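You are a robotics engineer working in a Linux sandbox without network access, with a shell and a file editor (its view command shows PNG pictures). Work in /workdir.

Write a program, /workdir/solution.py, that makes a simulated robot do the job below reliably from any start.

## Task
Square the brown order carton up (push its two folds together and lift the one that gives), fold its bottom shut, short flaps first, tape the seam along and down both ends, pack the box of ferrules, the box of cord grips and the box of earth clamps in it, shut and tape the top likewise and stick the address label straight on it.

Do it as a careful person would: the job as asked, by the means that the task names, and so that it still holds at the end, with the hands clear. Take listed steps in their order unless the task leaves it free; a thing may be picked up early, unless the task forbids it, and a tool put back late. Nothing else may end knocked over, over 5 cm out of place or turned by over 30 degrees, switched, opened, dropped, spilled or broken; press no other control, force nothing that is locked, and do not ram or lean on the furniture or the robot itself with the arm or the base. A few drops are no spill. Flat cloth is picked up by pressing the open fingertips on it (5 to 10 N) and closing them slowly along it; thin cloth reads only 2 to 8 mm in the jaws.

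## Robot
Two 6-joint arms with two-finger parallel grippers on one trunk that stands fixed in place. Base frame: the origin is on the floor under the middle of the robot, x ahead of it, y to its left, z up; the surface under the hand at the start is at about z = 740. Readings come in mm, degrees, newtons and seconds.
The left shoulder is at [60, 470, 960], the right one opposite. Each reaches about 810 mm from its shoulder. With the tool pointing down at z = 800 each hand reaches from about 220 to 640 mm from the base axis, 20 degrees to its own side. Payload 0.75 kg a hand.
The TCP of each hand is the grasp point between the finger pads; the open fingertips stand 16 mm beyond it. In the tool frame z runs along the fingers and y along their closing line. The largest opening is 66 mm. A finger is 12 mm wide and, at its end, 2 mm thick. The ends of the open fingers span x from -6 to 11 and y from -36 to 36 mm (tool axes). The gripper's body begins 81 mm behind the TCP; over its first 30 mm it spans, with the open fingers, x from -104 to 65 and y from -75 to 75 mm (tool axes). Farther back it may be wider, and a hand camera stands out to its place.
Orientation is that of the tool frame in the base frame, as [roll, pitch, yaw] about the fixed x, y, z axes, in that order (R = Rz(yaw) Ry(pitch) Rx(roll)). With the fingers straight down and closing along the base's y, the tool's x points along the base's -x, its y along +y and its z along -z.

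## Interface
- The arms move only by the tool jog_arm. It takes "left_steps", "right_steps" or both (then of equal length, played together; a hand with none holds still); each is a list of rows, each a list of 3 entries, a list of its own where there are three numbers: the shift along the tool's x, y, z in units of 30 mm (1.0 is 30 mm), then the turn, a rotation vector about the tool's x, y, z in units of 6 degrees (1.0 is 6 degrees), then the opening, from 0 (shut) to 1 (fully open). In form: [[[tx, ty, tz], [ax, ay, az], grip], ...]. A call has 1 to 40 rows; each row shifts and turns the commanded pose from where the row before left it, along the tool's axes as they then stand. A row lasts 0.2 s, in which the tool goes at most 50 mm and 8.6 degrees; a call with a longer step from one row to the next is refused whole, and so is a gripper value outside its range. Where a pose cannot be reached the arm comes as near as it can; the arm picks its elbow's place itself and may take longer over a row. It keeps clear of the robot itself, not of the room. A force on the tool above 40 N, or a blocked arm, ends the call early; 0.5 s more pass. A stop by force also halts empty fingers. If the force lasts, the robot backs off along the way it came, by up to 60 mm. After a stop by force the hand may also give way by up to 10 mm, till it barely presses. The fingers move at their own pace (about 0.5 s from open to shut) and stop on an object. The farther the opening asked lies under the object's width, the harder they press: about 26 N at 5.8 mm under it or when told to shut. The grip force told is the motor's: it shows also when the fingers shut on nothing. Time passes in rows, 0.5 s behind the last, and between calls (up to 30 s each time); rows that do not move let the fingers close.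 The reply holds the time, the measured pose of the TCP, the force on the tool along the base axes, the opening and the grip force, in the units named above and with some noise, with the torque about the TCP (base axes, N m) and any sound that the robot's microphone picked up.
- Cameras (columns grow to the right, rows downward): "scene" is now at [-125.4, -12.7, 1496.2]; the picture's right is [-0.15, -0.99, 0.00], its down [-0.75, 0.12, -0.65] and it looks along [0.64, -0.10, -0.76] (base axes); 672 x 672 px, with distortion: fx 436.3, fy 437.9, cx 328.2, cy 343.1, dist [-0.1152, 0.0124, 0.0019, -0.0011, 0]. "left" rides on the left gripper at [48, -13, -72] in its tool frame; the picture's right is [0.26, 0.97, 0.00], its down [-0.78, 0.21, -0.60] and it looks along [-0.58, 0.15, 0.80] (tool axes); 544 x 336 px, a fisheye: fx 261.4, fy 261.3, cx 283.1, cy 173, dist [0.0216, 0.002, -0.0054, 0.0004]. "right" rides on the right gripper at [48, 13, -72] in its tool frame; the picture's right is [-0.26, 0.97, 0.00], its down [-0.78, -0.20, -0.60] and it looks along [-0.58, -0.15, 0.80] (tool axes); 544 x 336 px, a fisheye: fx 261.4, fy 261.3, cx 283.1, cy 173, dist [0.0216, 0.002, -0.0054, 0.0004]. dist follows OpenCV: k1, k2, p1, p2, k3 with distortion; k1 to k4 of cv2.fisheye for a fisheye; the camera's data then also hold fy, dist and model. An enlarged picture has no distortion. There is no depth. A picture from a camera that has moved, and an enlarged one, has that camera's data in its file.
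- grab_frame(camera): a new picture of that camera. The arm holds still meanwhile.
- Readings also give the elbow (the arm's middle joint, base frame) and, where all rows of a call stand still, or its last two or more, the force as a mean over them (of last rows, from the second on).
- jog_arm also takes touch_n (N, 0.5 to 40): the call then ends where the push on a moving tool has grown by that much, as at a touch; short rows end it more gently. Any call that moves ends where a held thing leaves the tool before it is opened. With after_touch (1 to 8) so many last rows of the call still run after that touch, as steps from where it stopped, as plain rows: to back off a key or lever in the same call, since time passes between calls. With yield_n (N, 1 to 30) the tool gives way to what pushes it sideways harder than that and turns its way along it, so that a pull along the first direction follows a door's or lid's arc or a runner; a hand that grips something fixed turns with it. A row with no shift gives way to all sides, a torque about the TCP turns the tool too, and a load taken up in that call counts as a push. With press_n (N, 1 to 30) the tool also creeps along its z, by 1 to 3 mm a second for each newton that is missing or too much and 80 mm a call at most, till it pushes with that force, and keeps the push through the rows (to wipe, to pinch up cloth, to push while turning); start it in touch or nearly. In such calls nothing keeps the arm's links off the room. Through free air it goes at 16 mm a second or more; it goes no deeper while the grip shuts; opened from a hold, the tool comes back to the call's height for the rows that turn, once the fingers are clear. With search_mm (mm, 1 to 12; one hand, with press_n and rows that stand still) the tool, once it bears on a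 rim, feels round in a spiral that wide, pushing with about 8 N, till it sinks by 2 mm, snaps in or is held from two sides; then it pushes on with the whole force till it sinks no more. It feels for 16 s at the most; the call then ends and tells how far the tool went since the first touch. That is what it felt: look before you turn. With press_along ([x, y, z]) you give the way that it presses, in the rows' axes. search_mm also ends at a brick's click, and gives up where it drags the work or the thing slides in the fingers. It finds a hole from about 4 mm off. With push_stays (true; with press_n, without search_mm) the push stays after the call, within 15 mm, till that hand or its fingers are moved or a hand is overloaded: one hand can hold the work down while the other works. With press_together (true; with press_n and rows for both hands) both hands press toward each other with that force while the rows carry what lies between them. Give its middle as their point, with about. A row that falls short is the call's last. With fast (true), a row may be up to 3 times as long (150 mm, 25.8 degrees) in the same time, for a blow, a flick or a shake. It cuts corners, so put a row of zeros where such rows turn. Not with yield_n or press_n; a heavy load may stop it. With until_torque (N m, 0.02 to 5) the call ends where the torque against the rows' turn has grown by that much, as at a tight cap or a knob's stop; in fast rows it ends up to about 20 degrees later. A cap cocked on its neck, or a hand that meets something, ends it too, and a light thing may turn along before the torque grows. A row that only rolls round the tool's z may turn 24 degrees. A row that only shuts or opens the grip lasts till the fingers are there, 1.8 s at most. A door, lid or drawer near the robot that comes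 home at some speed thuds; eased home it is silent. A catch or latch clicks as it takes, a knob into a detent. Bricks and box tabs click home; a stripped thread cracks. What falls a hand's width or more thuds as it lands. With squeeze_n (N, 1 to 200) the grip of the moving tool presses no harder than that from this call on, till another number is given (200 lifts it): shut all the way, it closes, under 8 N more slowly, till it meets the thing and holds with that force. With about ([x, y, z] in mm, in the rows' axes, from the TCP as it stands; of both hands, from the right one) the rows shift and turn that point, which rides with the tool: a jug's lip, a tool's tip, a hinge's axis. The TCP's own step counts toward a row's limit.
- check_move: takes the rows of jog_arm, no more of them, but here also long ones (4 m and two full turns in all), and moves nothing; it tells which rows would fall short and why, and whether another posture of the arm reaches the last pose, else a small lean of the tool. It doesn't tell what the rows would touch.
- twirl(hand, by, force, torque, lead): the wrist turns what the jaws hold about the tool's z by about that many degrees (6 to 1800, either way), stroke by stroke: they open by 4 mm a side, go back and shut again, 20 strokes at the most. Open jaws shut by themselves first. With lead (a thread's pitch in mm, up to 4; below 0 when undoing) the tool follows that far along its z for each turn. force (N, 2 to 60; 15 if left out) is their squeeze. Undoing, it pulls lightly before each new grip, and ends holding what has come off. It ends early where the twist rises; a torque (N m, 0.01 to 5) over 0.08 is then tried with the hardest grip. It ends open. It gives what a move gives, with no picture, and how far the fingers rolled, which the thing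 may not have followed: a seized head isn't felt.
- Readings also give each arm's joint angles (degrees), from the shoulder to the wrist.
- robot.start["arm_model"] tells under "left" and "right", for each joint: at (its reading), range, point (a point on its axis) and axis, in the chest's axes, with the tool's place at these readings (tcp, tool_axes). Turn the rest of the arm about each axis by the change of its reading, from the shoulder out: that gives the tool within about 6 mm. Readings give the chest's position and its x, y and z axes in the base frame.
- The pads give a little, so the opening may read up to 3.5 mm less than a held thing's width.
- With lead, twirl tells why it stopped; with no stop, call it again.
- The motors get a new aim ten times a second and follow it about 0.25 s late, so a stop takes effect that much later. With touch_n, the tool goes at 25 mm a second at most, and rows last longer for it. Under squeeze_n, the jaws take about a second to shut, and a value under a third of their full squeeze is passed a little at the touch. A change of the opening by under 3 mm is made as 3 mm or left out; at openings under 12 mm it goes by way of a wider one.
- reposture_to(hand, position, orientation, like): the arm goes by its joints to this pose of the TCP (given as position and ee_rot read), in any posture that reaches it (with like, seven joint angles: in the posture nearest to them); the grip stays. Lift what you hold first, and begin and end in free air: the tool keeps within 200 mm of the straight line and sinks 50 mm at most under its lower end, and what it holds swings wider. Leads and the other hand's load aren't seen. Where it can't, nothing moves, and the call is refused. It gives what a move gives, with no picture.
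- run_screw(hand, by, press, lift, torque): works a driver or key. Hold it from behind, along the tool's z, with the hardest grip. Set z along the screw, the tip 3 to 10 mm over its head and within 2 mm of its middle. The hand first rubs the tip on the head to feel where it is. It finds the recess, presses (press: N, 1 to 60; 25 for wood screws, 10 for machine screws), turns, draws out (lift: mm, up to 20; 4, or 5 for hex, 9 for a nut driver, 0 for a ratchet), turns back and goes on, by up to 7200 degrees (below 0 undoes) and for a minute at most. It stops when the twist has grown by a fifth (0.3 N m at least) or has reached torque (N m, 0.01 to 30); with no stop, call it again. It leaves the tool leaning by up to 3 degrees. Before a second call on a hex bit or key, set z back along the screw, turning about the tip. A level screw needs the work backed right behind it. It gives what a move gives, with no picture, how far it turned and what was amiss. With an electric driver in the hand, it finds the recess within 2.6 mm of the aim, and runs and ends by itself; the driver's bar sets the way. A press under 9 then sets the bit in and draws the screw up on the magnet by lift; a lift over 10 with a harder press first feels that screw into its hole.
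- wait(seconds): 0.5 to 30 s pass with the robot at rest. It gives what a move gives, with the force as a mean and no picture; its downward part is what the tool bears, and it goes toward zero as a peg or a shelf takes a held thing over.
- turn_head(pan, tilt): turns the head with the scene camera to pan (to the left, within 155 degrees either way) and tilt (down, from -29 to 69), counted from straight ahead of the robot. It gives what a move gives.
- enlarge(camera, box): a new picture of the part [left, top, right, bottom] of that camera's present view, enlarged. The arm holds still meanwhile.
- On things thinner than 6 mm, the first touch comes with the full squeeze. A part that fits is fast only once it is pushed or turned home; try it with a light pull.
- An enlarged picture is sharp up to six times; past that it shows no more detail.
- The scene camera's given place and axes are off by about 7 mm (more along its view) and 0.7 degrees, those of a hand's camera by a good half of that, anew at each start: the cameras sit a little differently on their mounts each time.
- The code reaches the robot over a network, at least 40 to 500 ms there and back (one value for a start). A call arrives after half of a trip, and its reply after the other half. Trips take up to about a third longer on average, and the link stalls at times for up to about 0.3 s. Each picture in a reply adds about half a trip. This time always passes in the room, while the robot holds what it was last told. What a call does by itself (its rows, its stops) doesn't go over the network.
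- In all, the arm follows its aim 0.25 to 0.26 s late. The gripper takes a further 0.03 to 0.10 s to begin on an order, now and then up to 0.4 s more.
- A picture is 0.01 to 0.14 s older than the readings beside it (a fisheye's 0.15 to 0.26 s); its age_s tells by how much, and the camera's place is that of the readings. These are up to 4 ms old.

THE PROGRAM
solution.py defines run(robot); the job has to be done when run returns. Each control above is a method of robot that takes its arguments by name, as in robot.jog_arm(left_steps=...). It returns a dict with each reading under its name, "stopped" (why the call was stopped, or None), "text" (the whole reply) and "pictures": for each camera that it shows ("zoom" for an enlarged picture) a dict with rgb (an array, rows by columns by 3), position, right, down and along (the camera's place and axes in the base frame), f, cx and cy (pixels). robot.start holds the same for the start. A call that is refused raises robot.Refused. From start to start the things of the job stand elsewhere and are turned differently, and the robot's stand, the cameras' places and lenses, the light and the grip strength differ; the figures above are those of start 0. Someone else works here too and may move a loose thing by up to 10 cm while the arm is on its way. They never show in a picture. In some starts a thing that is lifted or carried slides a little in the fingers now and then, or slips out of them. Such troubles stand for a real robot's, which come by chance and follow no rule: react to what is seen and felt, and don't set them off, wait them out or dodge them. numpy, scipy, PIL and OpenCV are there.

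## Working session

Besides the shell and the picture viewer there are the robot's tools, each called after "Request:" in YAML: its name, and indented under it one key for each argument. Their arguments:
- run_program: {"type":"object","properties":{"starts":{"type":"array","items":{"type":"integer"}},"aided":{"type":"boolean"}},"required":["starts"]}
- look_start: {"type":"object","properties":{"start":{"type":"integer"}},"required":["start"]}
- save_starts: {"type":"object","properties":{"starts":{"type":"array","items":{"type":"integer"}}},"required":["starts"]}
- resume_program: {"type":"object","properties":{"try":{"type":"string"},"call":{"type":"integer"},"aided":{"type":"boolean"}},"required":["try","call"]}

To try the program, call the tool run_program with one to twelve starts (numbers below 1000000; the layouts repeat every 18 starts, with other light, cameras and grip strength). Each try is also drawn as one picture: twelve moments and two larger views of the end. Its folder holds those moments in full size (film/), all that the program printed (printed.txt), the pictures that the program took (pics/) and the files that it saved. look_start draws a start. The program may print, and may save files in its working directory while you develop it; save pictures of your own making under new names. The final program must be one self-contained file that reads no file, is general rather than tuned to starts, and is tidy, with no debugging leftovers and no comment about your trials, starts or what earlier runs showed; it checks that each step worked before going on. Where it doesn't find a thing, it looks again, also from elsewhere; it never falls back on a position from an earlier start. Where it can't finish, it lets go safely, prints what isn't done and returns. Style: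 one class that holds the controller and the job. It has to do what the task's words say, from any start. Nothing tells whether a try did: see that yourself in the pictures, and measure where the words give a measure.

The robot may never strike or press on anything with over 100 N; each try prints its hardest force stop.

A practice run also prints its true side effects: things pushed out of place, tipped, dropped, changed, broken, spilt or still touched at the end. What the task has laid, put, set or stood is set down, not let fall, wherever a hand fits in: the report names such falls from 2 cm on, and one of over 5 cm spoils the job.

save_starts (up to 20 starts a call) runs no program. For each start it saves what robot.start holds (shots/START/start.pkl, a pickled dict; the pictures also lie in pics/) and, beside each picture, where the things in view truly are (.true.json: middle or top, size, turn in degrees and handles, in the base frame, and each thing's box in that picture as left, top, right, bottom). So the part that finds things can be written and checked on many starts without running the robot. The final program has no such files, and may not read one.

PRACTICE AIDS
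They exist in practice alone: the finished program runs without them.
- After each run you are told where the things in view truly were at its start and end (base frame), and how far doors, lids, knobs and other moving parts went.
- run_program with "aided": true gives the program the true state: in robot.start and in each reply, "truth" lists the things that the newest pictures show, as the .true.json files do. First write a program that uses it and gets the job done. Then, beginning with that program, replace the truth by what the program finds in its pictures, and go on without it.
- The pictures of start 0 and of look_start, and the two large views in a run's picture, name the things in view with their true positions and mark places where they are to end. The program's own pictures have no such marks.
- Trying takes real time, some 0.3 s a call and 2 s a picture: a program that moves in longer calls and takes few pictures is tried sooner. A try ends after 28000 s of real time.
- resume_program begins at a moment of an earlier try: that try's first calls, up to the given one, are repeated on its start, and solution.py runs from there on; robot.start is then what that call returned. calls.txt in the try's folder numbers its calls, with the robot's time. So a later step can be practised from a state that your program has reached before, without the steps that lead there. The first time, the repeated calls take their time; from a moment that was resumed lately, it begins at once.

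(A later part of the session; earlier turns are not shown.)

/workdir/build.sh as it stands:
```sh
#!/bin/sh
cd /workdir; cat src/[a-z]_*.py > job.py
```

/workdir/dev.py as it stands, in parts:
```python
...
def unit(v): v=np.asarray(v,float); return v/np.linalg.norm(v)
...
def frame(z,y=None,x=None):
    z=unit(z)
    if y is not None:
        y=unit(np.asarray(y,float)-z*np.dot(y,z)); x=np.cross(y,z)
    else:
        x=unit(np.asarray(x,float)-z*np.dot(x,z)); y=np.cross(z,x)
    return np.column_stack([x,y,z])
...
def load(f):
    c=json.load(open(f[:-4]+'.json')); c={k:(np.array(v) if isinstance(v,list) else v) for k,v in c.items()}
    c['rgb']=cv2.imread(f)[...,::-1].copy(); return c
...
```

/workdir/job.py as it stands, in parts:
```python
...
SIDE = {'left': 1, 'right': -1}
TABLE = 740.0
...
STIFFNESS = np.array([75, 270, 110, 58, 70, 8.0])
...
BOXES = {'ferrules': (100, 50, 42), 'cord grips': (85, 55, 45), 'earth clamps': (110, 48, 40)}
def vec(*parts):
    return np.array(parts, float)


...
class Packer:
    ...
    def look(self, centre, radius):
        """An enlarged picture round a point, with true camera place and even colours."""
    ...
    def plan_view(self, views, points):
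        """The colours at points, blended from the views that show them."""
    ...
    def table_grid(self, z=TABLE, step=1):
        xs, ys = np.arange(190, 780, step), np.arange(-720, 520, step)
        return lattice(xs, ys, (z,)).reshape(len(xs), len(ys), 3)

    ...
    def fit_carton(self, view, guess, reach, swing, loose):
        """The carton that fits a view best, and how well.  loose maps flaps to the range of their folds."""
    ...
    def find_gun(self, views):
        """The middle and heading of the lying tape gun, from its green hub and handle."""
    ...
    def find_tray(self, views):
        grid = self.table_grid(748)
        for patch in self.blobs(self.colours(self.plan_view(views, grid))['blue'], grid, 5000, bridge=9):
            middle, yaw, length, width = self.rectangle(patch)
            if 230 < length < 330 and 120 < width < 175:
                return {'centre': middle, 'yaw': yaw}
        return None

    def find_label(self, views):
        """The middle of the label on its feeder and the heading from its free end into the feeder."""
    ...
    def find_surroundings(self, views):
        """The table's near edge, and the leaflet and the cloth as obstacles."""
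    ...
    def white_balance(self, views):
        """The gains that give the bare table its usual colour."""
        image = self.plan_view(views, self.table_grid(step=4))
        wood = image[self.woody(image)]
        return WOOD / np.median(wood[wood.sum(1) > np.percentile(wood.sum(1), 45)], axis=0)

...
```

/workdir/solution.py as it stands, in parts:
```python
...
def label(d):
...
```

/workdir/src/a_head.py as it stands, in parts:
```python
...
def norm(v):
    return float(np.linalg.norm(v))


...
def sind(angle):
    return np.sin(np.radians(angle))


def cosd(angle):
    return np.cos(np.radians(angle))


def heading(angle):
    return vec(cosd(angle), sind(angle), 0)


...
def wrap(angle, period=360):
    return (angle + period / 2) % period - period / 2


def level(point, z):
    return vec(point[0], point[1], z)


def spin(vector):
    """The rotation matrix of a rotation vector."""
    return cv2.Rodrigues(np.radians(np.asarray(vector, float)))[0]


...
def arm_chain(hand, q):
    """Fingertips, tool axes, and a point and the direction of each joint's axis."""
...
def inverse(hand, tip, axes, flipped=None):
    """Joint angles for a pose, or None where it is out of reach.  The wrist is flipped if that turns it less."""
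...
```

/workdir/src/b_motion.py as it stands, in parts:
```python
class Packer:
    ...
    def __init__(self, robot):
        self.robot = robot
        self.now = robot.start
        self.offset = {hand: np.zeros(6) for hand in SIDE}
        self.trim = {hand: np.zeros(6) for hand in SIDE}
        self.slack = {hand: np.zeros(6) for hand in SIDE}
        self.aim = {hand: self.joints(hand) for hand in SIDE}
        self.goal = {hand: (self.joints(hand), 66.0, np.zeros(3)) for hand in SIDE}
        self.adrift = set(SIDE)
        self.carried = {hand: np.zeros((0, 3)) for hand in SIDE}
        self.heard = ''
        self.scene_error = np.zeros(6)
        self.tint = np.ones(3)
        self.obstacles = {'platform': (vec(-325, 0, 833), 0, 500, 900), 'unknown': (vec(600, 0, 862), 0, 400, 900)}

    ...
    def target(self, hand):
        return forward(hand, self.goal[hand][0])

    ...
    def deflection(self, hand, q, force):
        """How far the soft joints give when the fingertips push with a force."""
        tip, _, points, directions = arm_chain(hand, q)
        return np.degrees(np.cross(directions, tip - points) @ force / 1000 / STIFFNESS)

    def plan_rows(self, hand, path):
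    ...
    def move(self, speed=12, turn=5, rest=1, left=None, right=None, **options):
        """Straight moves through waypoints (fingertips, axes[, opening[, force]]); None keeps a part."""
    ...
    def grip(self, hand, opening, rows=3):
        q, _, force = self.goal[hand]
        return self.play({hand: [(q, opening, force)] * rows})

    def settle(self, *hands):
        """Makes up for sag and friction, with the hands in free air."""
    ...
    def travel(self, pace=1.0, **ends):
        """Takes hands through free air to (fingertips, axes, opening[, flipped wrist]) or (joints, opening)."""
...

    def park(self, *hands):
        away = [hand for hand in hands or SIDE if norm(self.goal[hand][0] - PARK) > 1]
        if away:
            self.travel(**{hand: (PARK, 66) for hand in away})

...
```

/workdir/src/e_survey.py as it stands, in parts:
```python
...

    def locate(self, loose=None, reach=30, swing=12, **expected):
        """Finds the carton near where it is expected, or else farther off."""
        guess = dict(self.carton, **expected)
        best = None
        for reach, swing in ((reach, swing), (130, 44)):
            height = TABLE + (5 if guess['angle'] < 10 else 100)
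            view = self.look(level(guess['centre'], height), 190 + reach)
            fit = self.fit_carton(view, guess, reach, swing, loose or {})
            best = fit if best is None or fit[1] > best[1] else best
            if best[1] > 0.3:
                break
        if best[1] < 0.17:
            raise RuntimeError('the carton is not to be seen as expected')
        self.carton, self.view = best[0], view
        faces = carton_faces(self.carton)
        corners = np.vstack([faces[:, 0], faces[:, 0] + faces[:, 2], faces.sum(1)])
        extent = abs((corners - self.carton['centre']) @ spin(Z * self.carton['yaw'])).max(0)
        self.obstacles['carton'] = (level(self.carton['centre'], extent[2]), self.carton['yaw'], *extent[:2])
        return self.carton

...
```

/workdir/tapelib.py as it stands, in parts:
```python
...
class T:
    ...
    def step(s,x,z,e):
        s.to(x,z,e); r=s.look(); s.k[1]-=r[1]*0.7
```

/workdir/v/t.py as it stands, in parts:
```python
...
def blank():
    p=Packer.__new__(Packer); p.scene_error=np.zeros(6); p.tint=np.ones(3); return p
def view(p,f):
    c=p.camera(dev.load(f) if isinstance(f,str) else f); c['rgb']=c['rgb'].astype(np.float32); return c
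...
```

View /workdir/v/m.png

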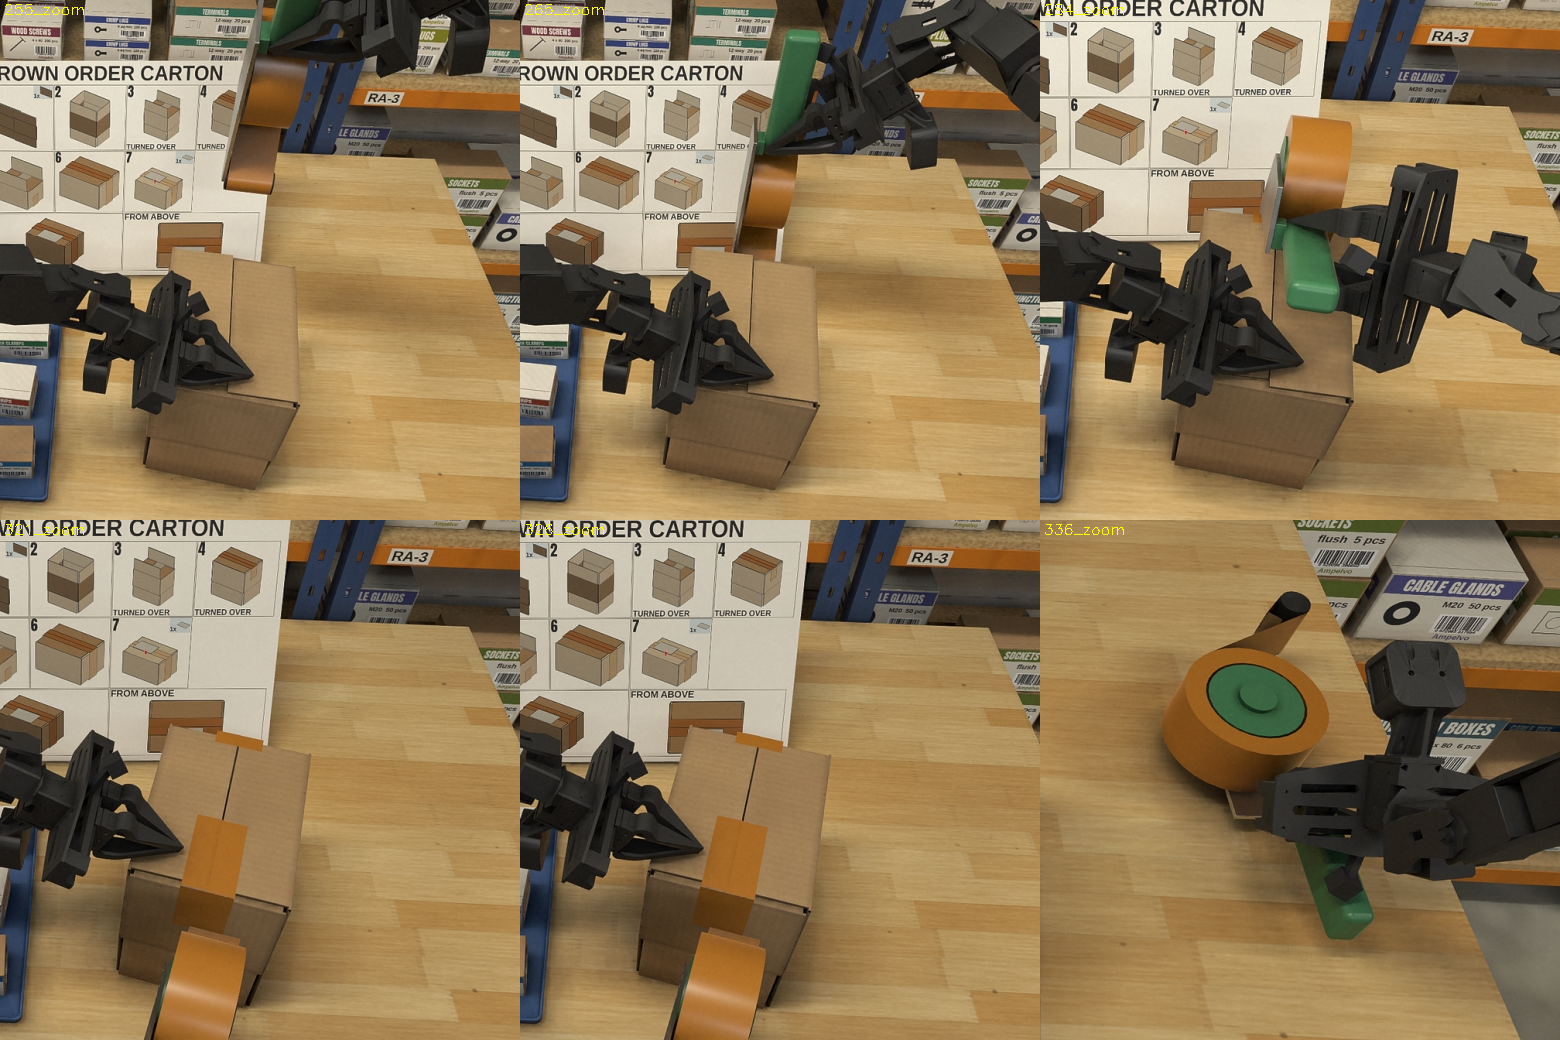

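```bash
cd /workdir && cat v/t.py; python3 - <<'E'
import json,glob
for s in (0,4):
    t=json.load(open(glob.glob(f'shots/{s}/pics/*scene.true.json')[0])); t=t['things'] if isinstance(t,dict) else t
    for x in t:
        if not x['name'].startswith('brown order carton '): print(s,{k:v for k,v in x.items() if k not in('box','handles')})
E
```

```text
import sys; sys.path.insert(0,'/workdir')
from job import *
import dev, glob, time, pickle
np.set_printoptions(precision=1,suppress=True,linewidth=200)
def blank():
    p=Packer.__new__(Packer); p.scene_error=np.zeros(6); p.tint=np.ones(3); return p
def view(p,f):
    c=p.camera(dev.load(f) if isinstance(f,str) else f); c['rgb']=c['rgb'].astype(np.float32); return c
def draw(v,pts,txt=''):
    im=np.clip(v['rgb'][...,::-1],0,255).astype(np.uint8).copy()
    for u in project(v,pts): cv2.circle(im,tuple(np.round(u).astype(int)),1,(255,0,0),-1)
    cv2.putText(im,txt,(4,18),0,.55,(0,0,255),2); return cv2.resize(im,(672,672))
def tile(ims,n=3,w=560):
    ims=[cv2.resize(i,(w,w),interpolation=cv2.INTER_AREA) for i in ims]; ims+=[ims[0]*0]*(-len(ims)%n)
    cv2.imwrite('/workdir/v/m.png',np.vstack([np.hstack(ims[i:i+n]) for i in range(0,len(ims),n)]))
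0 {'name': 'brown order carton', 'centre': [408.0, -176.0, 742.0], 'size': [200.0, 111.0, 4.0], 'yaw': -93.0, 'tilt': 0, 'foot_top_z': [740.0, 743.0]}
0 {'name': 'box of ferrules', 'centre': [296.0, 17.0, 765.0], 'size': [100.0, 50.0, 42.0], 'yaw': -86.0, 'tilt': 0, 'foot_top_z': [744.0, 786.0]}
0 {'name': 'box of cord grips', 'centre': [388.0, 19.0, 766.0], 'size': [85.0, 55.0, 45.0], 'yaw': -93.0, 'tilt': 0, 'foot_top_z': [744.0, 789.0]}
0 {'name': 'box of earth clamps', 'centre': [480.0, 20.0, 764.0], 'size': [110.0, 48.0, 40.0], 'yaw': -87.0, 'tilt': 0, 'foot_top_z': [744.0, 784.0]}
0 {'name': 'address label', 'centre': [476.0, 187.0, 815.0], 'size': [64.0, 100.0, 0.0], 'yaw': -93.0, 'tilt': 0, 'foot_top_z': [814.0, 816.0]}
0 {'name': 'order tray', 'centre': [388.0, 19.0, 745.0], 'size': [140.0, 290.0, 11.0], 'yaw': -89.0, 'tilt': 0, 'foot_top_z': [740.0, 751.0]}
0 {'name': 'label feeder', 'centre': [509.0, 185.0, 777.0], 'size': [120.0, 118.0, 75.0], 'yaw': -93.0, 'tilt': 0, 'foot_top_z': [740.0, 815.0]}
0 {'name': 'green tape gun', 'centre': [485.0, -535.0, 769.0], 'size': [307.0, 125.0, 58.0], 'yaw': 3.0, 'tilt': 0, 'foot_top_z': [740.0, 798.0]}
0 {'name': 'carton leaflet', 'centre': [693.0, -194.0, 873.0], 'size': [420.0, 193.0, 265.0], 'yaw': -95.0, 'tilt': 0, 'foot_top_z': [740.0, 1005.0]}
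4 {'name': 'box of ferrules', 'centre': [399.0, 15.0, 765.0], 'size': [100.0, 50.0, 42.0], 'yaw': -87.0, 'tilt': 0, 'foot_top_z': [744.0, 786.0]}
4 {'name': 'box of cord grips', 'centre': [491.0, 15.0, 766.0], 'size': [85.0, 55.0, 45.0], 'yaw': -94.0, 'tilt': 0, 'foot_top_z': [744.0, 789.0]}
4 {'name': 'box of earth clamps', 'centre': [583.0, 15.0, 764.0], 'size': [110.0, 48.0, 40.0], 'yaw': -88.0, 'tilt': 0, 'foot_top_z': [744.0, 784.0]}
4 {'name': 'address label', 'centre': [609.0, 164.0, 815.0], 'size': [64.0, 100.0, 0.0], 'yaw': -86.0, 'tilt': 0, 'foot_top_z': [814.0, 816.0]}
4 {'name': 'order tray', 'centre': [491.0, 15.0, 745.0], 'size': [140.0, 290.0, 11.0], 'yaw': -90.0, 'tilt': 0, 'foot_top_z': [740.0, 751.0]}
4 {'name': 'carton leaflet', 'centre': [787.0, -183.0, 873.0], 'size': [420.0, 193.0, 265.0], 'yaw': -80.0, 'tilt': 0, 'foot_top_z': [740.0, 1005.0]}
4 {'name': 'green tape gun', 'centre': [590.0, -551.0, 769.0], 'size': [307.0, 125.0, 58.0], 'yaw': 3.0, 'tilt': 0, 'foot_top_z': [740.0, 798.0]}
```

```bash
cd /workdir && cat > v/lay.py <<'E'
from t import *
import json
out={}
ims=[]
for s in range(18):
    f=glob.glob(f'/workdir/shots/{s}/pics/*scene.png')[0]
    T={}
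    for g in glob.glob(f'/workdir/shots/{s}/pics/*.true.json'):
        t=json.load(open(g)); t=t['things'] if isinstance(t,dict) else t
        T.update({x['name']:x for x in t})
    p=blank(); v=view(p,f); p.tint=p.white_balance([v]); v['rgb']=(v['rgb']*p.tint).astype(np.float32)
    p.obstacles={}
    p.gun=p.find_gun([v]); p.tray=p.find_tray([v]); p.label=p.find_label([v])
    G={0:(485,-535),1:(459,-390),2:(473,-464),3:(511,-467),4:(590,-551),5:(452,-432),6:(415,-479),7:(421,-535),8:(479,-443),9:(493,-483),10:(486,-535),11:(426,-370),12:(473,-495),13:(362,-601),14:(473,-396),15:(446,-512),16:(421,-510),17:(458,-378)}
    if p.gun is None: p.gun={'centre':vec(*G[s],769),'yaw':0}
    tr=T['order tray']; p.tray={'centre':vec(*tr['centre']),'yaw':wrap(tr['yaw']+90,180)}
    la=T.get('address label'); p.label={'centre':vec(*la['centre']),'yaw':wrap(la['yaw']+90,180)} if la else p.label
    p.find_surroundings([v])
    c=T.get('brown order carton')
    if c: yaw=c['yaw']+90; C=vec(*c['centre'])+70*heading(c['yaw'])
    else: yaw=0; C=(p.gun['centre']+p.tray['centre'])/2
    lf=T.get('carton leaflet')
    out[s]=dict(gun=p.gun,tray=p.tray,label=p.label,near=p.near,far=p.far,obstacles=p.obstacles,carton={'lie':'tube','angle':2,'flaps':[0]*4,'yaw':yaw,'centre':level(C,0)},boxes={k:dict(centre=vec(*T['box of '+k]['centre'])+Z*BOXES[k][2]/2,yaw=wrap(T['box of '+k]['yaw'],180)) for k in BOXES if 'box of '+k in T},leaflet=lf)
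    print(s,'C',C[:2].round(),round(yaw),'gun',p.gun['centre'][:2].round(),round(p.gun['yaw']),'tray',p.tray['centre'][:2],p.tray['yaw'],'label',p.label and (p.label['centre'][:2],p.label['yaw']),'near',p.near,'far',p.far,lf and (lf['centre'][:2],lf['yaw']),'cloth' in p.obstacles and p.obstacles['cloth'][0][:2].round(),[round(b['yaw']) for b in out[s]['boxes'].values()])
    ims.append(cv2.resize(np.clip(p.plan_view([v],p.table_grid(step=3))[::-1,::-1,::-1],0,255).astype(np.uint8),None,fx=1,fy=1))
pickle.dump(out,open('/workdir/v/layouts.pkl','wb'))
cv2.imwrite('/workdir/v/m.png',np.vstack([np.hstack(ims[i:i+3]) for i in range(0,18,3)]))
E
cd v && python3 lay.py
```

```text
0 C [ 404. -246.] -3 gun [ 492. -540.] 4 tray [388.  19.] 1.0 label (array([476., 187.]), -3.0) near 220.0 far 592.0 ([693.0, -194.0], -95.0) [582. 408.] [-86, 87, -87]
1 C [ 432. -120.] -3 gun [ 463. -379.] 14 tray [441. 165.] 0.0 label (array([519., 340.]), -16.0) near 254.0 far 778.0 None [658. 562.] [-87, 86, -88]
2 C [ 458. -170.] 0 gun [ 474. -464.] 14 tray [442. 125.] 0.0 label (array([511., 276.]), 0.0) near 254.0 far 778.0 None [646. 512.] [-87, 86, -88]
3 C [ 403. -168.] 15 gun [ 501. -451.] 4 tray [391. 115.] 0.0 label (array([470., 266.]), 3.0) near 216.0 far 778.0 None [590. 514.] [-87, 86, -88]
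4 C [ 540. -265.] 0 gun [ 589. -545.] 4 tray [491.  15.] 0.0 label (array([609., 164.]), 4.0) near 288.0 far 666.0 ([787.0, -183.0], -80.0) [696. 414.] [-87, 86, -88]
5 C [ 449. -119.] -20 gun [ 453. -432.] 2 tray [470. 170.] -1.0 label (array([459., 330.]), 0.0) near 214.0 far 778.0 None [596. 556.] [-88, 85, -89]
6 C [ 426. -169.] -1 gun [ 416. -480.] 8 tray [432.  98.] 4.0 label (array([454., 275.]), -1.0) near 220.0 far 620.0 None [596. 506.] [-83, -90, -84]
7 C [ 410. -227.] 0 gun [ 429. -520.] 1 tray [391.  65.] 0.0 label (array([477., 228.]), 3.0) near 222.0 far 638.0 None [590. 468.] [-87, 86, -88]
8 C [ 477. -116.] -5 gun [ 479. -443.] 0 tray [441. 173.] 4.0 label (array([542., 338.]), 0.0) near 236.0 far 778.0 None [656. 564.] [-83, -90, -84]
9 C [ 416. -168.] 2 gun [ 493. -483.] 14 tray [391. 115.] 0.0 label (array([495., 262.]), -1.0) near 236.0 far 778.0 None [594. 500.] [-87, 86, -88]Traceback (most recent call last):
  File "/workdir/v/lay.py", line 16, in <module>
    tr=T['order tray']; p.tray={'centre':vec(*tr['centre']),'yaw':wrap(tr['yaw']+90,180)}
       ~^^^^^^^^^^^^^^
KeyError: 'order tray'
```

View /workdir/v/m.png

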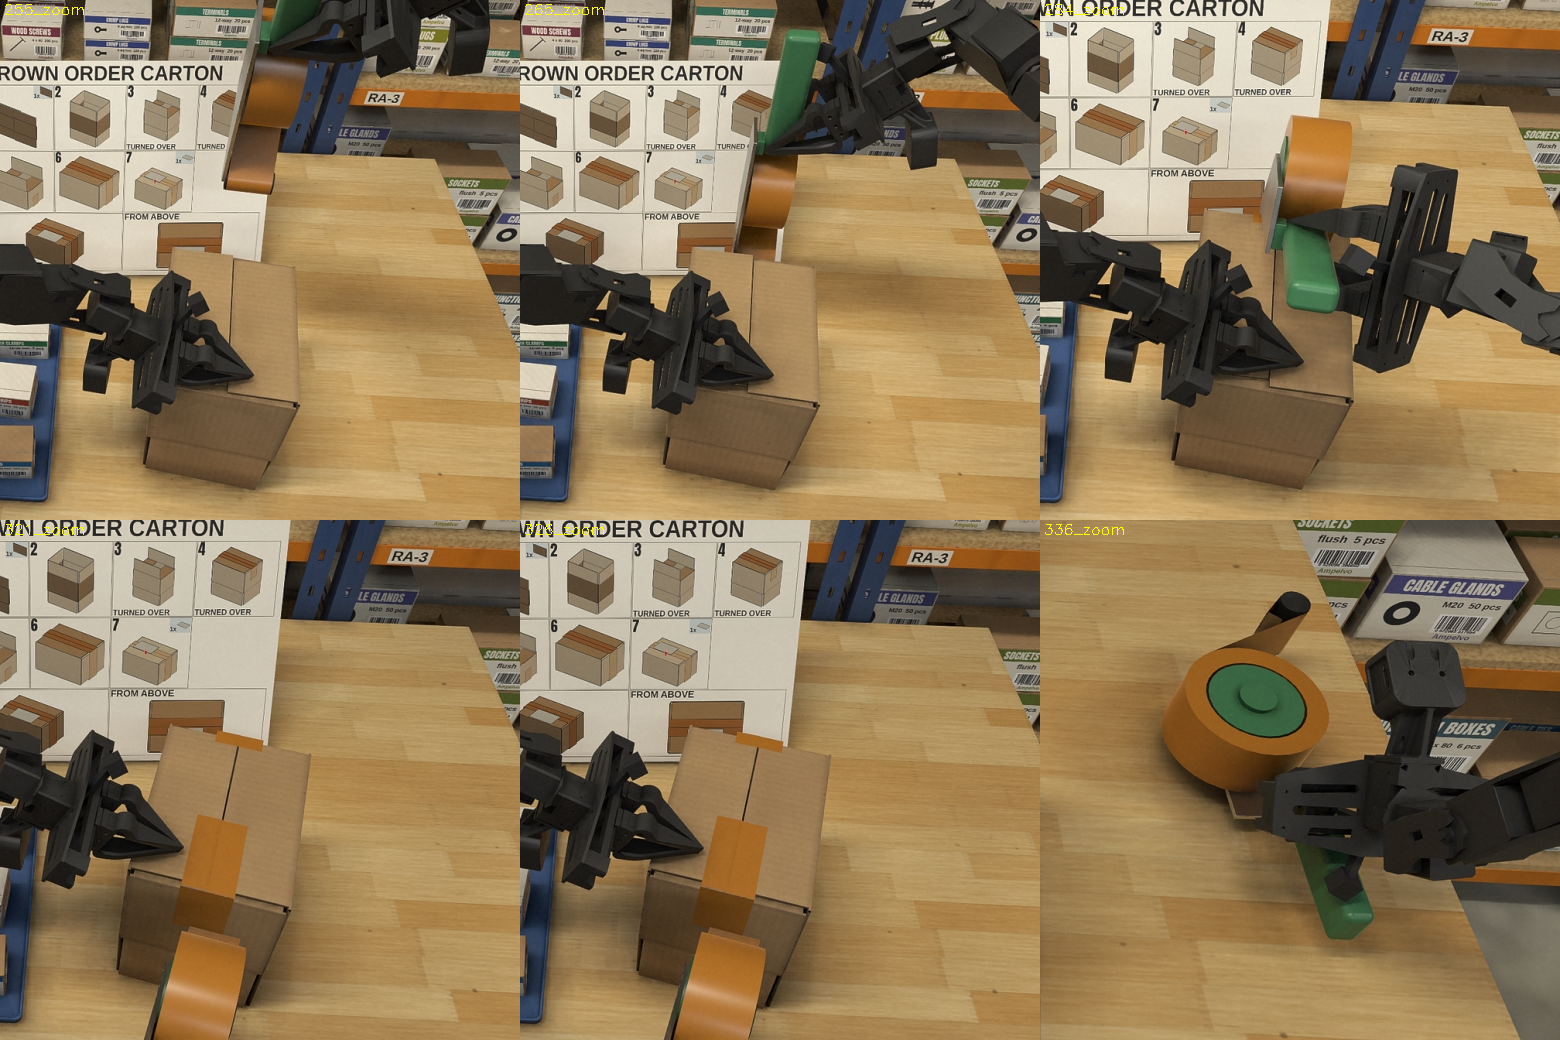

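```bash
cd /workdir/v && sed -i "s/    tr=T\['order tray'\]; p.tray=/    tr=T.get('order tray') or dict(centre=[451,41,745],yaw=-90); p.tray=/" lay.py && python3 lay.py | tail -8
```

```text
10 C [ 472. -250.] 0 gun [ 494. -541.] 0 tray [451.  41.] 0.0 label (array([509., 208.]), -7.0) near 214.0 far 652.0 ([750.0, -195.0], -96.0) [582. 460.] [-88, 85, -89]
11 C [357. -68.] -20 gun [ 427. -371.] 5 tray [391. 215.] 0.0 label (array([508., 385.]), -3.0) near 224.0 far 778.0 None False [-87, 86, -88]
12 C [ 467. -210.] 11 gun [ 474. -495.] 7 tray [438.  64.] 0.0 label (array([511., 224.]), 31.0) near 236.0 far 680.0 None [638. 446.] [-87, 86, -88]
13 C [ 366. -306.] -21 gun [ 363. -601.] 11 tray [377. -23.] -1.0 label (array([437., 147.]), -6.0) near 228.0 far 598.0 None [534. 372.] [-88, 85, -89]
14 C [ 423. -120.] 10 gun [ 474. -396.] 2 tray [394. 177.] -3.0 label (array([466., 345.]), -10.0) near 238.0 far 778.0 None [620. 574.] [-90, 83, 89]
15 C [ 406. -195.] 0 gun [ 444. -517.] 8 tray [367. 127.] 88.0 label (array([555., 250.]), -11.0) near 240.0 far 778.0 None [636. 454.] [1, -6, 0]
16 C [ 385. -260.] -8 gun [ 429. -509.] 11 tray [391.  15.] 0.0 label (array([464., 170.]), 15.0) near 226.0 far 630.0 None [602. 416.] [-87, 86, -88]
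17 C [ 475. -109.] 1 gun [ 459. -379.] 12 tray [432. 184.] 0.0 label (array([536., 334.]), 3.0) near 258.0 far 640.0 None [672. 562.] [-87, 86, -88]
```

View /workdir/v/m.png

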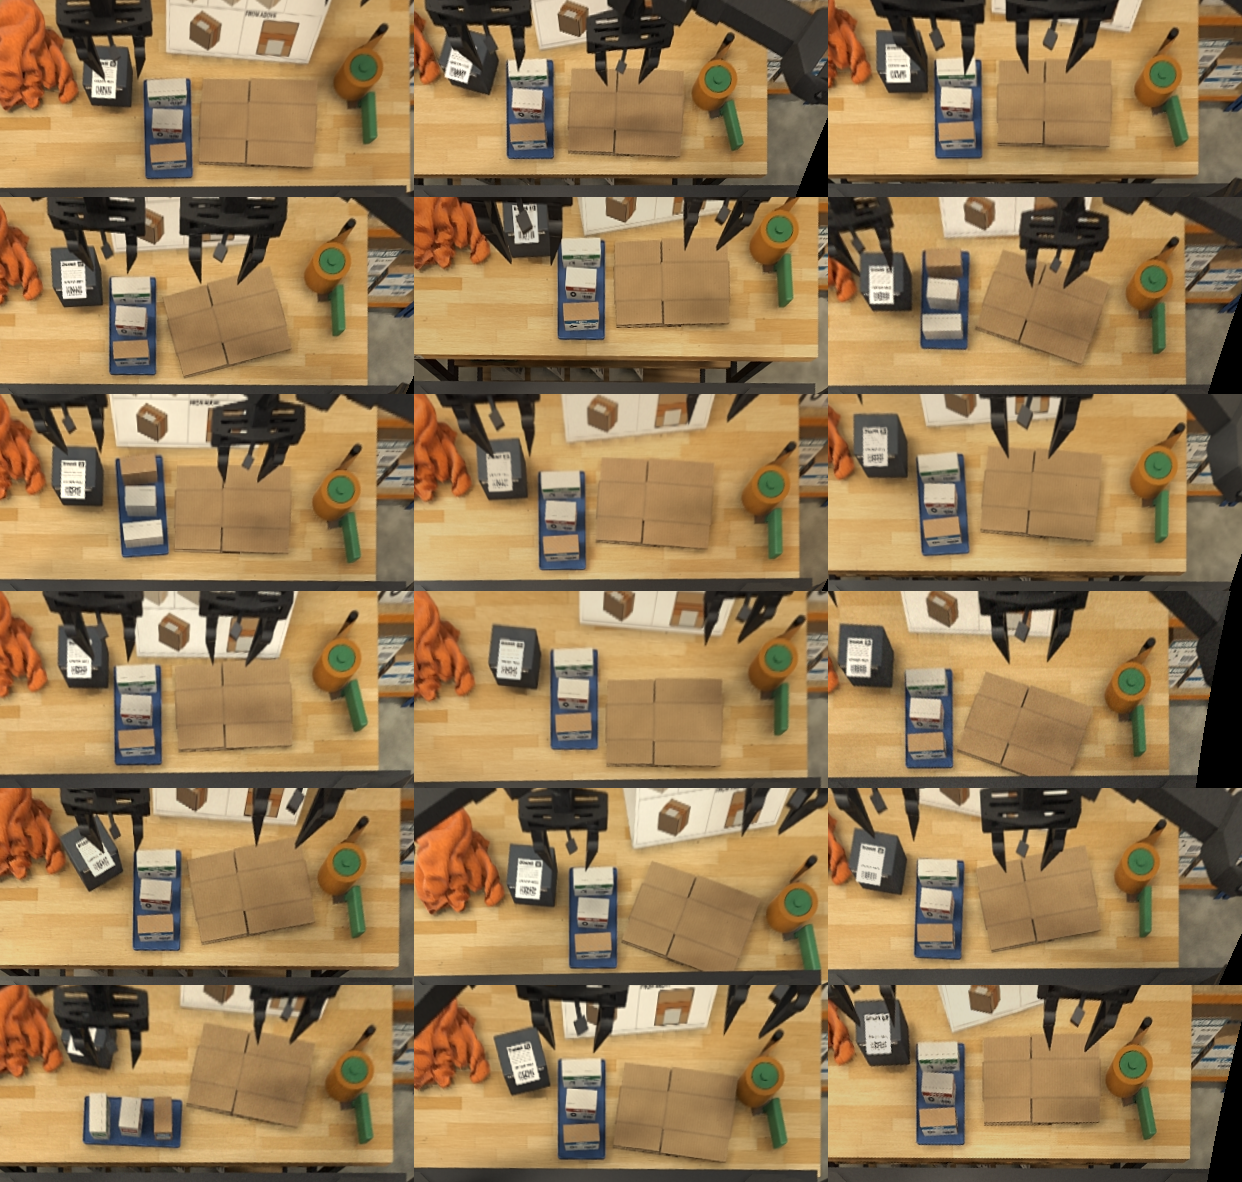

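```bash
cd /workdir && python3 - <<'E'
import re
p='src/b_motion.py'; s=open(p).read()
s=s.replace("""        self.heard = ''
""","""        self.lever = {hand: np.zeros(3) for hand in SIDE}
        self.load = {hand: (np.zeros(3), 0) for hand in SIDE}
        self.heard = ''
""")
s=s.replace('''        """How far the soft joints give when the fingertips push with a force."""
        tip, _, points, directions = arm_chain(hand, q)
        return np.degrees(np.cross(directions, tip - points) @ force / 1000 / STIFFNESS)
''','''        """How far the soft joints give under the hand's load and a push at the end of its lever."""
        tip, axes, points, directions = arm_chain(hand, q)
        middle, weight = self.load[hand]
        torques = sum(np.cross(directions, tip + axes @ place - points) @ push
                      for place, push in ((self.lever[hand], force), (middle, weight * Z)))
        return np.degrees(torques / 1000 / STIFFNESS)

    def miss(self, hand):
        """How far the end of the hand's lever is from where it should be."""
        (tip, axes), (to, onto) = self.pose(hand), self.target(hand)
        return tip - to + (axes - onto) @ self.lever[hand]
''')
s=s.replace("""    def park(self, *hands):""",'''    def approach(self, find, plan):
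        """Takes hands to the poses planned for a thing, and anew if it has been moved meanwhile."""
        thing = find()
        for _ in range(3):
            ends = plan(thing)
            self.travel(**ends)
            before, thing = thing, find()
            if norm(thing['centre'] - before['centre']) < 10 and abs(wrap(thing['yaw'] - before['yaw'], 180)) < 7:
                self.settle(*ends)
                return thing
        raise RuntimeError('a thing does not stay where it is seen')

    def park(self, *hands):''')
open(p,'w').write(s)
E
cat > src/f_square.py <<'E'

    # ------------------------------------------------------------------ squaring the carton up

    def tray_edge(self):
        return self.tray['centre'][1] - 146 * abs(sind(self.tray['yaw'])) - 71 * abs(cosd(self.tray['yaw']))

    def taping_site(self):
        return vec(max(385, self.near + 95), min(-150, self.tray_edge() - 100), 0)

    def drag_blank(self):
        """Slides the flat carton to where both hands reach its folds."""
        site = vec(max(325, self.near + 105), self.tray_edge() - 228, 0)
        for _ in range(3):
            if norm(self.carton['centre'] - site) < 14 and abs(self.carton['yaw']) < 5:
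                return
            carton = self.approach(self.locate, lambda carton: {
                'right': (level(carton['centre'], 815), frame(-Z, -heading(carton['yaw'])), 66)})
            start, axes = level(carton['centre'], 749), frame(-Z, -heading(carton['yaw']))
            push = 3.5 * unit(site - carton['centre']) - 10 * Z
            self.move(10, right=[(start + 12 * Z, axes), (start, axes, 66, -10 * Z)])
            self.move(10, 2, right=[(level(site, 749), frame(-Z, -X), 66, push)] * 2 + [(level(site, 830), None)])
            self.locate(centre=site, yaw=0)

    def fold_poses(self, carton):
        """Poses of the shut left fingers at the left fold and of the outer right finger at the right fold."""
        ahead = heading(carton['yaw'])
        right = np.cross(ahead, Z)
        fold = level(carton['centre'] - (100 + 70 * cosd(carton['angle'])) * right, TABLE)

        def stop(out, up, lean=20, roll=None):
            axes = spin((reach if roll is None else roll) * right) @ frame(sind(lean) * right - cosd(lean) * Z, right)
            return fold - out * right + up * Z - 3 * axes[:, 0], axes, 0

        def fork(angle, out, up, lean=15):
            axes = frame(-sind(lean) * right - cosd(lean) * Z, -ahead)
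            corner = fold + (200 + 140 * cosd(angle) + out) * right + (3.5 + 140 * sind(angle) + up) * Z
            return corner + 33 * axes[:, 1], axes, 66

        reach = next((roll for roll in (0, 8, 16, 24) if inverse('left', *stop(-35, 0, roll=roll)[:2]) is not None), 30)
        return fold, right, stop, fork

    def push_folds(self):
        """Pushes the folds together, lifts the right one, and bends the tube past square, since it springs back."""
        def plan(carton):
            _, _, stop, fork = self.fold_poses(carton)
            return {'left': stop(12, 60), 'right': fork(carton['angle'], 16, 55)}

        carton = self.approach(self.locate, plan)
        fold, right, stop, fork = self.fold_poses(carton)
        start = carton['angle']
        flat = start < 10
        self.move(8, rest=2, left=stop(12, -4), right=fork(start, 16, -15 if flat else 0))
        floor = -4 + self.miss('left')[2]
        rise = self.miss('right')[2] - 7 if flat else 0
        self.move(4, rest=2, left=stop(7, floor - 2), right=fork(start, 10, rise))
        self.settle('right')
        self.move(3, left=stop(2.5, floor - 2), right=fork(start, 0, rise))
        arc = [step for step in ((2, 9, 8, 20, 15), (12, 14, 12, 20, 15), (12, 20, 13, 20, 15), (20, 20, 13, 20, 15),
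                                 (30, 16, 12, 20, 15), (45, 12, 9, 22, 15), (60, 9, 7, 24, 18), (76, 6, 6, 24, 14))
               if step[0] >= start]
        for angle, push, brace, left_lean, right_lean in arc:
            toward = unit((200 + 140 * cosd(angle)) * right + 140 * sind(angle) * Z)
            self.move(5, rest=2, left=(*stop(2.5, floor - 2, left_lean), brace * toward - 3 * Z),
                      right=(*fork(angle, -2, rise, right_lean), -push * toward))
        self.move(5, left=[stop(5, floor - 2, 24), stop(17, floor + 2, 24)],
                  right=[(*fork(angle, -2, rise, 12), -3 * right - 10 * Z) for angle in (80, 86)])
        self.move(15, rest=0, left=[stop(28, 50, 24), stop(70, 170, 24)])
        self.park('left')
        self.move(6, right=[(*fork(angle, -2, rise, lean), -push * (0.2 * right + Z)) for angle, lean, push in
                            ((95, 10, 10), (110, 5, 6), (120, 2, 5), (130, 0, 4), (141, 0, 4))])
        self.now = self.robot.wait(seconds=4)
        self.move(8, right=[fork(125, 0, 5, 0), fork(105, 8, 12, 0), fork(80, 15, 25, 0), fork(80, 25, 70, 0)])
        self.park()
        return level(fold, 0), right

    def square(self):
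        if self.carton['angle'] < 10:
            self.drag_blank()
        if self.carton['angle'] < 78:
            fold, right = self.push_folds()
            self.locate(*[{'angle': angle, 'centre': fold + (100 + 70 * cosd(angle)) * right} for angle in (87, 65, 40, 2)])
        if self.carton['angle'] < 78:
            raise RuntimeError('the carton is not square')

    def stand(self):
        """Takes the lying tube by its upper bottom flap and stands it bottom up."""
        def held(carton, centre, tip_up, turn=0, bend=20, back=0):
            ahead = heading(carton['yaw'])
            left = np.cross(Z, ahead)
            body = spin(turn * Z) @ spin(tip_up * left)
            flap = body @ spin(bend * left)
            fingers = cosd(15) * ahead + sind(15) * left
            axes = flap @ frame(fingers, np.cross(-Z, fingers))
            hinge = centre + body @ (72 * sind(carton['angle']) * Z - 57.5 * ahead - 70 * cosd(carton['angle']) * left)
            return hinge - 43 * flap @ ahead - back * axes[:, 2], axes

        def lying(carton):
            return level(carton['centre'], TABLE + 3.5 + 70 * sind(carton['angle']))

        if self.carton['lie'] == 'tube':
            carton = self.approach(self.locate, lambda carton: {'right': (*held(carton, lying(carton), 0, back=48), 66)})
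            centre, site, turn = lying(carton), self.taping_site(), -90 - carton['yaw']
            tip, axes = held(carton, centre, 0)
            self.move(10, right=[(tip - 8 * Z, axes), (tip - 8 * Z, axes, 25), (tip, axes, 10)])
            self.grip('right', 0)
            rolled = [held(carton, level(centre + 0.55 * angle * X, TABLE + 6 + 125.5 * sind(angle) + 73.5 * cosd(angle)), angle)
                      for angle in range(5, 91, 5)]
            above = level(centre + 50 * X, TABLE + 185)
            carried = [held(carton, above + part ** 2 * (level(site, above[2]) - above), 90, part * turn)
                       for part in np.linspace(0, 1, 10)]
            down = level(site, TABLE + 124.5)
            self.move(15, 4, right=rolled + carried)
            self.move(6, right=[held(carton, down, 90, turn), held(carton, down, 90, turn, bend=0)])
            self.grip('right', 40)
            self.move(12, right=held(carton, down, 90, turn, bend=0, back=70))
            self.park()
            self.locate({'lie': 'legs', 'centre': site, 'yaw': 0, 'angle': carton['angle']}, {})
        if self.carton['lie'] != 'legs':
            raise RuntimeError('the carton does not stand')
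E
cat > src/g_flaps.py <<'E'

    # ------------------------------------------------------------------ folding the flaps

    def hinge(self, carton, flap):
        """The middle of a flap's hinge, and the way into the carton from there."""
        inward = heading(carton['yaw'] - 90 * flap)
        height = {'legs': 179, 'upright': 114.5}[carton['lie']] + 4 * (flap % 2)
        return level(carton['centre'] - (70 if flap % 2 else 100) * inward, TABLE + height), inward

    def see_flaps(self, *flaps):
        return self.locate(loose={flap: (-10, 110) for flap in flaps})

    def turn_short_flap(self, flap):
        """Turns a short flap in between the fingers, and pushes it on with the outer one."""
        def pose(carton, angle, radius, lean, opening):
            hinge, inward = self.hinge(carton, flap)
            ahead, across = heading(carton['yaw']), np.cross(Z, inward)
            left = np.cross(Z, ahead)
            axes = spin(lean * across) @ spin(15 * ahead) @ frame(-Z, -left)
            inner = axes[:, 1] * np.sign(axes[:, 1] @ spin(lean * across) @ inward)
            return hinge + 10 * left + radius * spin(angle * across) @ Z + opening / 2 * inner, axes, opening

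        def plan(carton):
            return {'right': (*pose(carton, start, 100, start, 0)[:2], 46)}

        start = max(0, self.carton['flaps'][flap])
        carton = self.approach(lambda: self.carton if start else self.locate(), plan)
        if start < 30:
            self.move(15, right=(*pose(carton, start, 47, start, 0)[:2], 46))
            self.grip('right', 0)
            way = [pose(carton, angle, 47, angle, 0) for angle in np.arange(start + 5, 58, 5)]
            way += [pose(carton, 55, 46, 55 - 5 * i, 11 * i) for i in range(1, 7)]
            self.move(12, 8, rest=0, right=way)
        self.move(8, 8, right=[pose(carton, angle, radius, 0, 66) for angle, radius in
                               ((58, 46), (75, 42), (90, 40), (105, 42), (118, 46), (90, 42), (60, 46), (25, 100))])

    def crease(self, flap, gap):
        """Squeezes a short flap against the inside of its wall, so that it springs back no higher than level."""
        def pose(carton, inside, up, opening):
            hinge, inward = self.hinge(carton, flap)
            left = np.cross(Z, heading(carton['yaw']))
            axes = spin(-8 * np.cross(Z, inward)) @ frame(-Z, -left)
            inner = axes[:, 1] * np.sign(axes[:, 1] @ inward)
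            return hinge + 5 * left + inside * inward + up * Z - opening / 2 * inner, axes, opening

        carton = self.carton
        self.travel(right=pose(carton, 45, 95, 66))
        self.move(10, right=pose(carton, 45, -28, 66))
        self.move(5, rest=3, right=[pose(carton, opening - 8, -28, opening) for opening in (56, 48, 40, 32, 26, gap)])
        self.move(12, right=[pose(carton, 45, -28, 66), pose(carton, 45, 100, 66)])

    def wedge_long_flap(self, flap):
        """Wedges a long flap over with the slanted back of the shut fingers, and pushes it flat."""
        def pose(inside, up, lean):
            return hinge + inside * inward + up * Z, spin(lean * np.cross(Z, inward)) @ frame(-Z, -ahead), 0

        def on_edge(angle, up):
            lean, run = np.interp(angle, (10, 45), (18, 35)), np.interp(angle, (0, 55), (16, 34))
            return pose(70 * sind(angle) - run * cosd(67 - lean) - 5, 70 * cosd(angle) - run * sind(67 - lean) + 3 + up, lean)

        hinge, inward = self.hinge(self.carton, flap)
        ahead = heading(self.carton['yaw'])
        hinge = hinge - 25 * ahead
        start = np.clip(self.carton['flaps'][flap], -10, 50)
        self.travel(right=on_edge(start, 36))
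        self.move(5, right=[on_edge(angle, -8) for angle in np.arange(start, 56, 5)] +
                  [pose(25, 5, 24), pose(28, -1, 12), pose(36, -7, 5)])
        self.move(12, right=[pose(34, 30, 5), pose(28, 85, 10)])

    def fold_flaps(self):
        """Folds the short flaps in for good, and the long ones as far as they will stay."""
        self.see_flaps(0, 1, 2, 3)
        for gap in (20, 17, 14):
            high = [flap for flap in (0, 2) if self.carton['flaps'][flap] < 84]
            if not high or max(self.carton['flaps'][1::2]) > 30:
                break
            for flap in high:
                if self.carton['flaps'][flap] < 50:
                    self.turn_short_flap(flap)
                    self.carton['flaps'][flap] = 70
                    self.park()
                    self.see_flaps(flap)
                if self.carton['flaps'][flap] >= 50:
                    self.crease(flap, gap)
                    self.carton['flaps'][flap] = 90
            self.park()
            self.see_flaps(0, 2)
        if min(self.carton['flaps'][::2]) < 80 and max(self.carton['flaps'][1::2]) <= 30:
            raise RuntimeError('a short flap stands too high')
        for flap in (3, 1) * 2:
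            if self.carton['flaps'][flap] < 40:
                self.wedge_long_flap(flap)
                self.park()
                self.see_flaps(flap)
        if min(self.carton['flaps'][1::2]) < 35:
            raise RuntimeError('a long flap stands too high')
E
python3 - <<'E'
p='/workdir/src/e_survey.py'; s=open(p).read()
old=s[s.index("    def locate(self"):s.index("        self.carton, self.view = best[0], view")]
new='''    def locate(self, *states, loose=None, reach=30, swing=12, **expected):
        """Finds the carton in one of some states, near where it is expected or else farther off."""
        guesses = [{**self.carton, **expected, **state} for state in states or [{}]]
        best = None
        for reach, swing in ((reach, swing), (130, 44)):
            view = self.look(level(guesses[0]['centre'], TABLE + (5 if guesses[0]['angle'] < 10 else 100)), 190 + reach)
            for guess in guesses:
                fit = self.fit_carton(view, guess, reach, swing, loose or {})
                best = fit if best is None or fit[1] > best[1] else best
                if best[1] > 0.36:
                    break
            if best[1] > 0.28:
                break
        if best[1] < 0.17:
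            raise RuntimeError('the carton is not to be seen as expected')
        self.view = view
        return self.note_carton(best[0])

    def note_carton(self, carton):
'''
s=s.replace(old,new).replace("        self.carton, self.view = best[0], view\n","        self.carton = carton\n")
open(p,'w').write(s)
E
cd /workdir; ./build.sh; cat runs/057_start3/printed.txt | cut -c1-150 | tail -8; python3 - <<'E'
import pickle,numpy as np
from dev import *
pt,Rt,k=pickle.load(open('/workdir/v/g.pkl','rb')); print(pt,np.round(Rt,2),k)
E
grep -h "TCP in gun" runs/069_start3/printed.txt runs/05[89]_start3/printed.txt | cut -c1-120 | head -8
```

```text
state restored (0.39999999999997726, '318.6_200_371.pkl')
t319 r err [-1.  -2.  -9.5] F [ 0.7  1.6 -4.3] w 33.3   C theta 87.2 ([404.0, -73.0, 866.0], 173.0, 90) {'back B': 50.1, 'front B': 50.4, 'right B': 9
t334 R p [ 466.  -481.4  766.1] err [ 0.1  4.  -0.9] [ 1.   0.1 -0. ] F [-3.8 -0.2  3.4] w 66.0 0.1 q [  -4   25  135  164   18 -169]
t336 R p [ 468.  -481.4  767.6] err [2.1 4.  0.6] [ 0.9 -0.6 -0.1] F [-2.2 -0.1  6.6] w 22.5 22.0 q [  -4   25  135  164   19 -170]
t343 R p [ 459.8 -482.6  952.3] err [ -6.1   2.8 -16.7] [1.  2.1 0.5] F [ 2.5  0.1 -9.3] w 22.2 22.2 q [ -5  -7 127  14  25 -18]
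t350 R p [ 372.1 -341.8 1179. ] err [-0.5 -5.  -8. ] [ 0.6  1.4 -0.2] F [ 5.8 -0.9 -0.5] w 21.9 21.5 q [ -5 -28 116  59  64  57]
t354 R p [ 323.1 -140.5 1179.6] err [-4.4 -4.3 -9.4] [-0.4  0.9 -0.6] F [-3.2 -3.  -7.8] w 21.9 22.2 q [ 50 -22 110   8  28 120]
[-34.  -17.2  -0.5] [[-0.7 -0.   0.7]
 [-0.   1.  -0. ]
 [-0.7 -0.  -0.7]] [5.3 2.9 3.8]
  TCP in gun [-41.3 -17.6   2.6] rot [ 2.1 12.8  4. ] roller [ 656.1 -483.1  891.8] elev 69 [0.2, -0.05, 0.98] [([412.0,
  TCP in gun [-48.7 -14.1  -2.7] rot [ 0.3 -2.7 -0.8] roller [ 677.2 -505.5  844.7] elev -67 [-0.08, -0.04, 1.0] [([412.
  TCP in gun [-49.  -14.1  -2.8] rot [-0.5 -2.2 -0.8] roller [ 674.7 -501.3  797.3] elev -57 [-0.06, -0.04, 1.0] [([412.
  TCP in gun [-39.7 -17.8  -2.2] rot [ 1.5  4.7 -1.7] roller [ 422.1 -140.9 1024.9] elev 47 [-0.09, -0.99, -0.07] [([404
  TCP in gun [-40.9 -17.6  -2.3] rot [-0.4 -0.3  0.2] roller [ 440.7 -154.4  998.7] elev 45 [-0.13, -0.99, 0.0] [([404.0
  TCP in gun [-40.9 -17.6  -2.3] rot [-0.4 -0.3  0.2] roller [ 440.7 -154.4  998.7] elev 45 [-0.13, -0.99, 0.0] [([404.0
  TCP in gun [-40.6 -17.3  -2.3] rot [ 0.8  0.1 -0.2] roller [ 444.  -151.3  973.2] elev 44 [-0.13, -0.99, -0.02] [([404
  TCP in gun [-39.5 -17.8  -1.6] rot [-0.7 -4.  -0.7] roller [ 445.3 -163.5  946.8] elev 44 [-0.16, -0.99, 0.05] [([405.
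```

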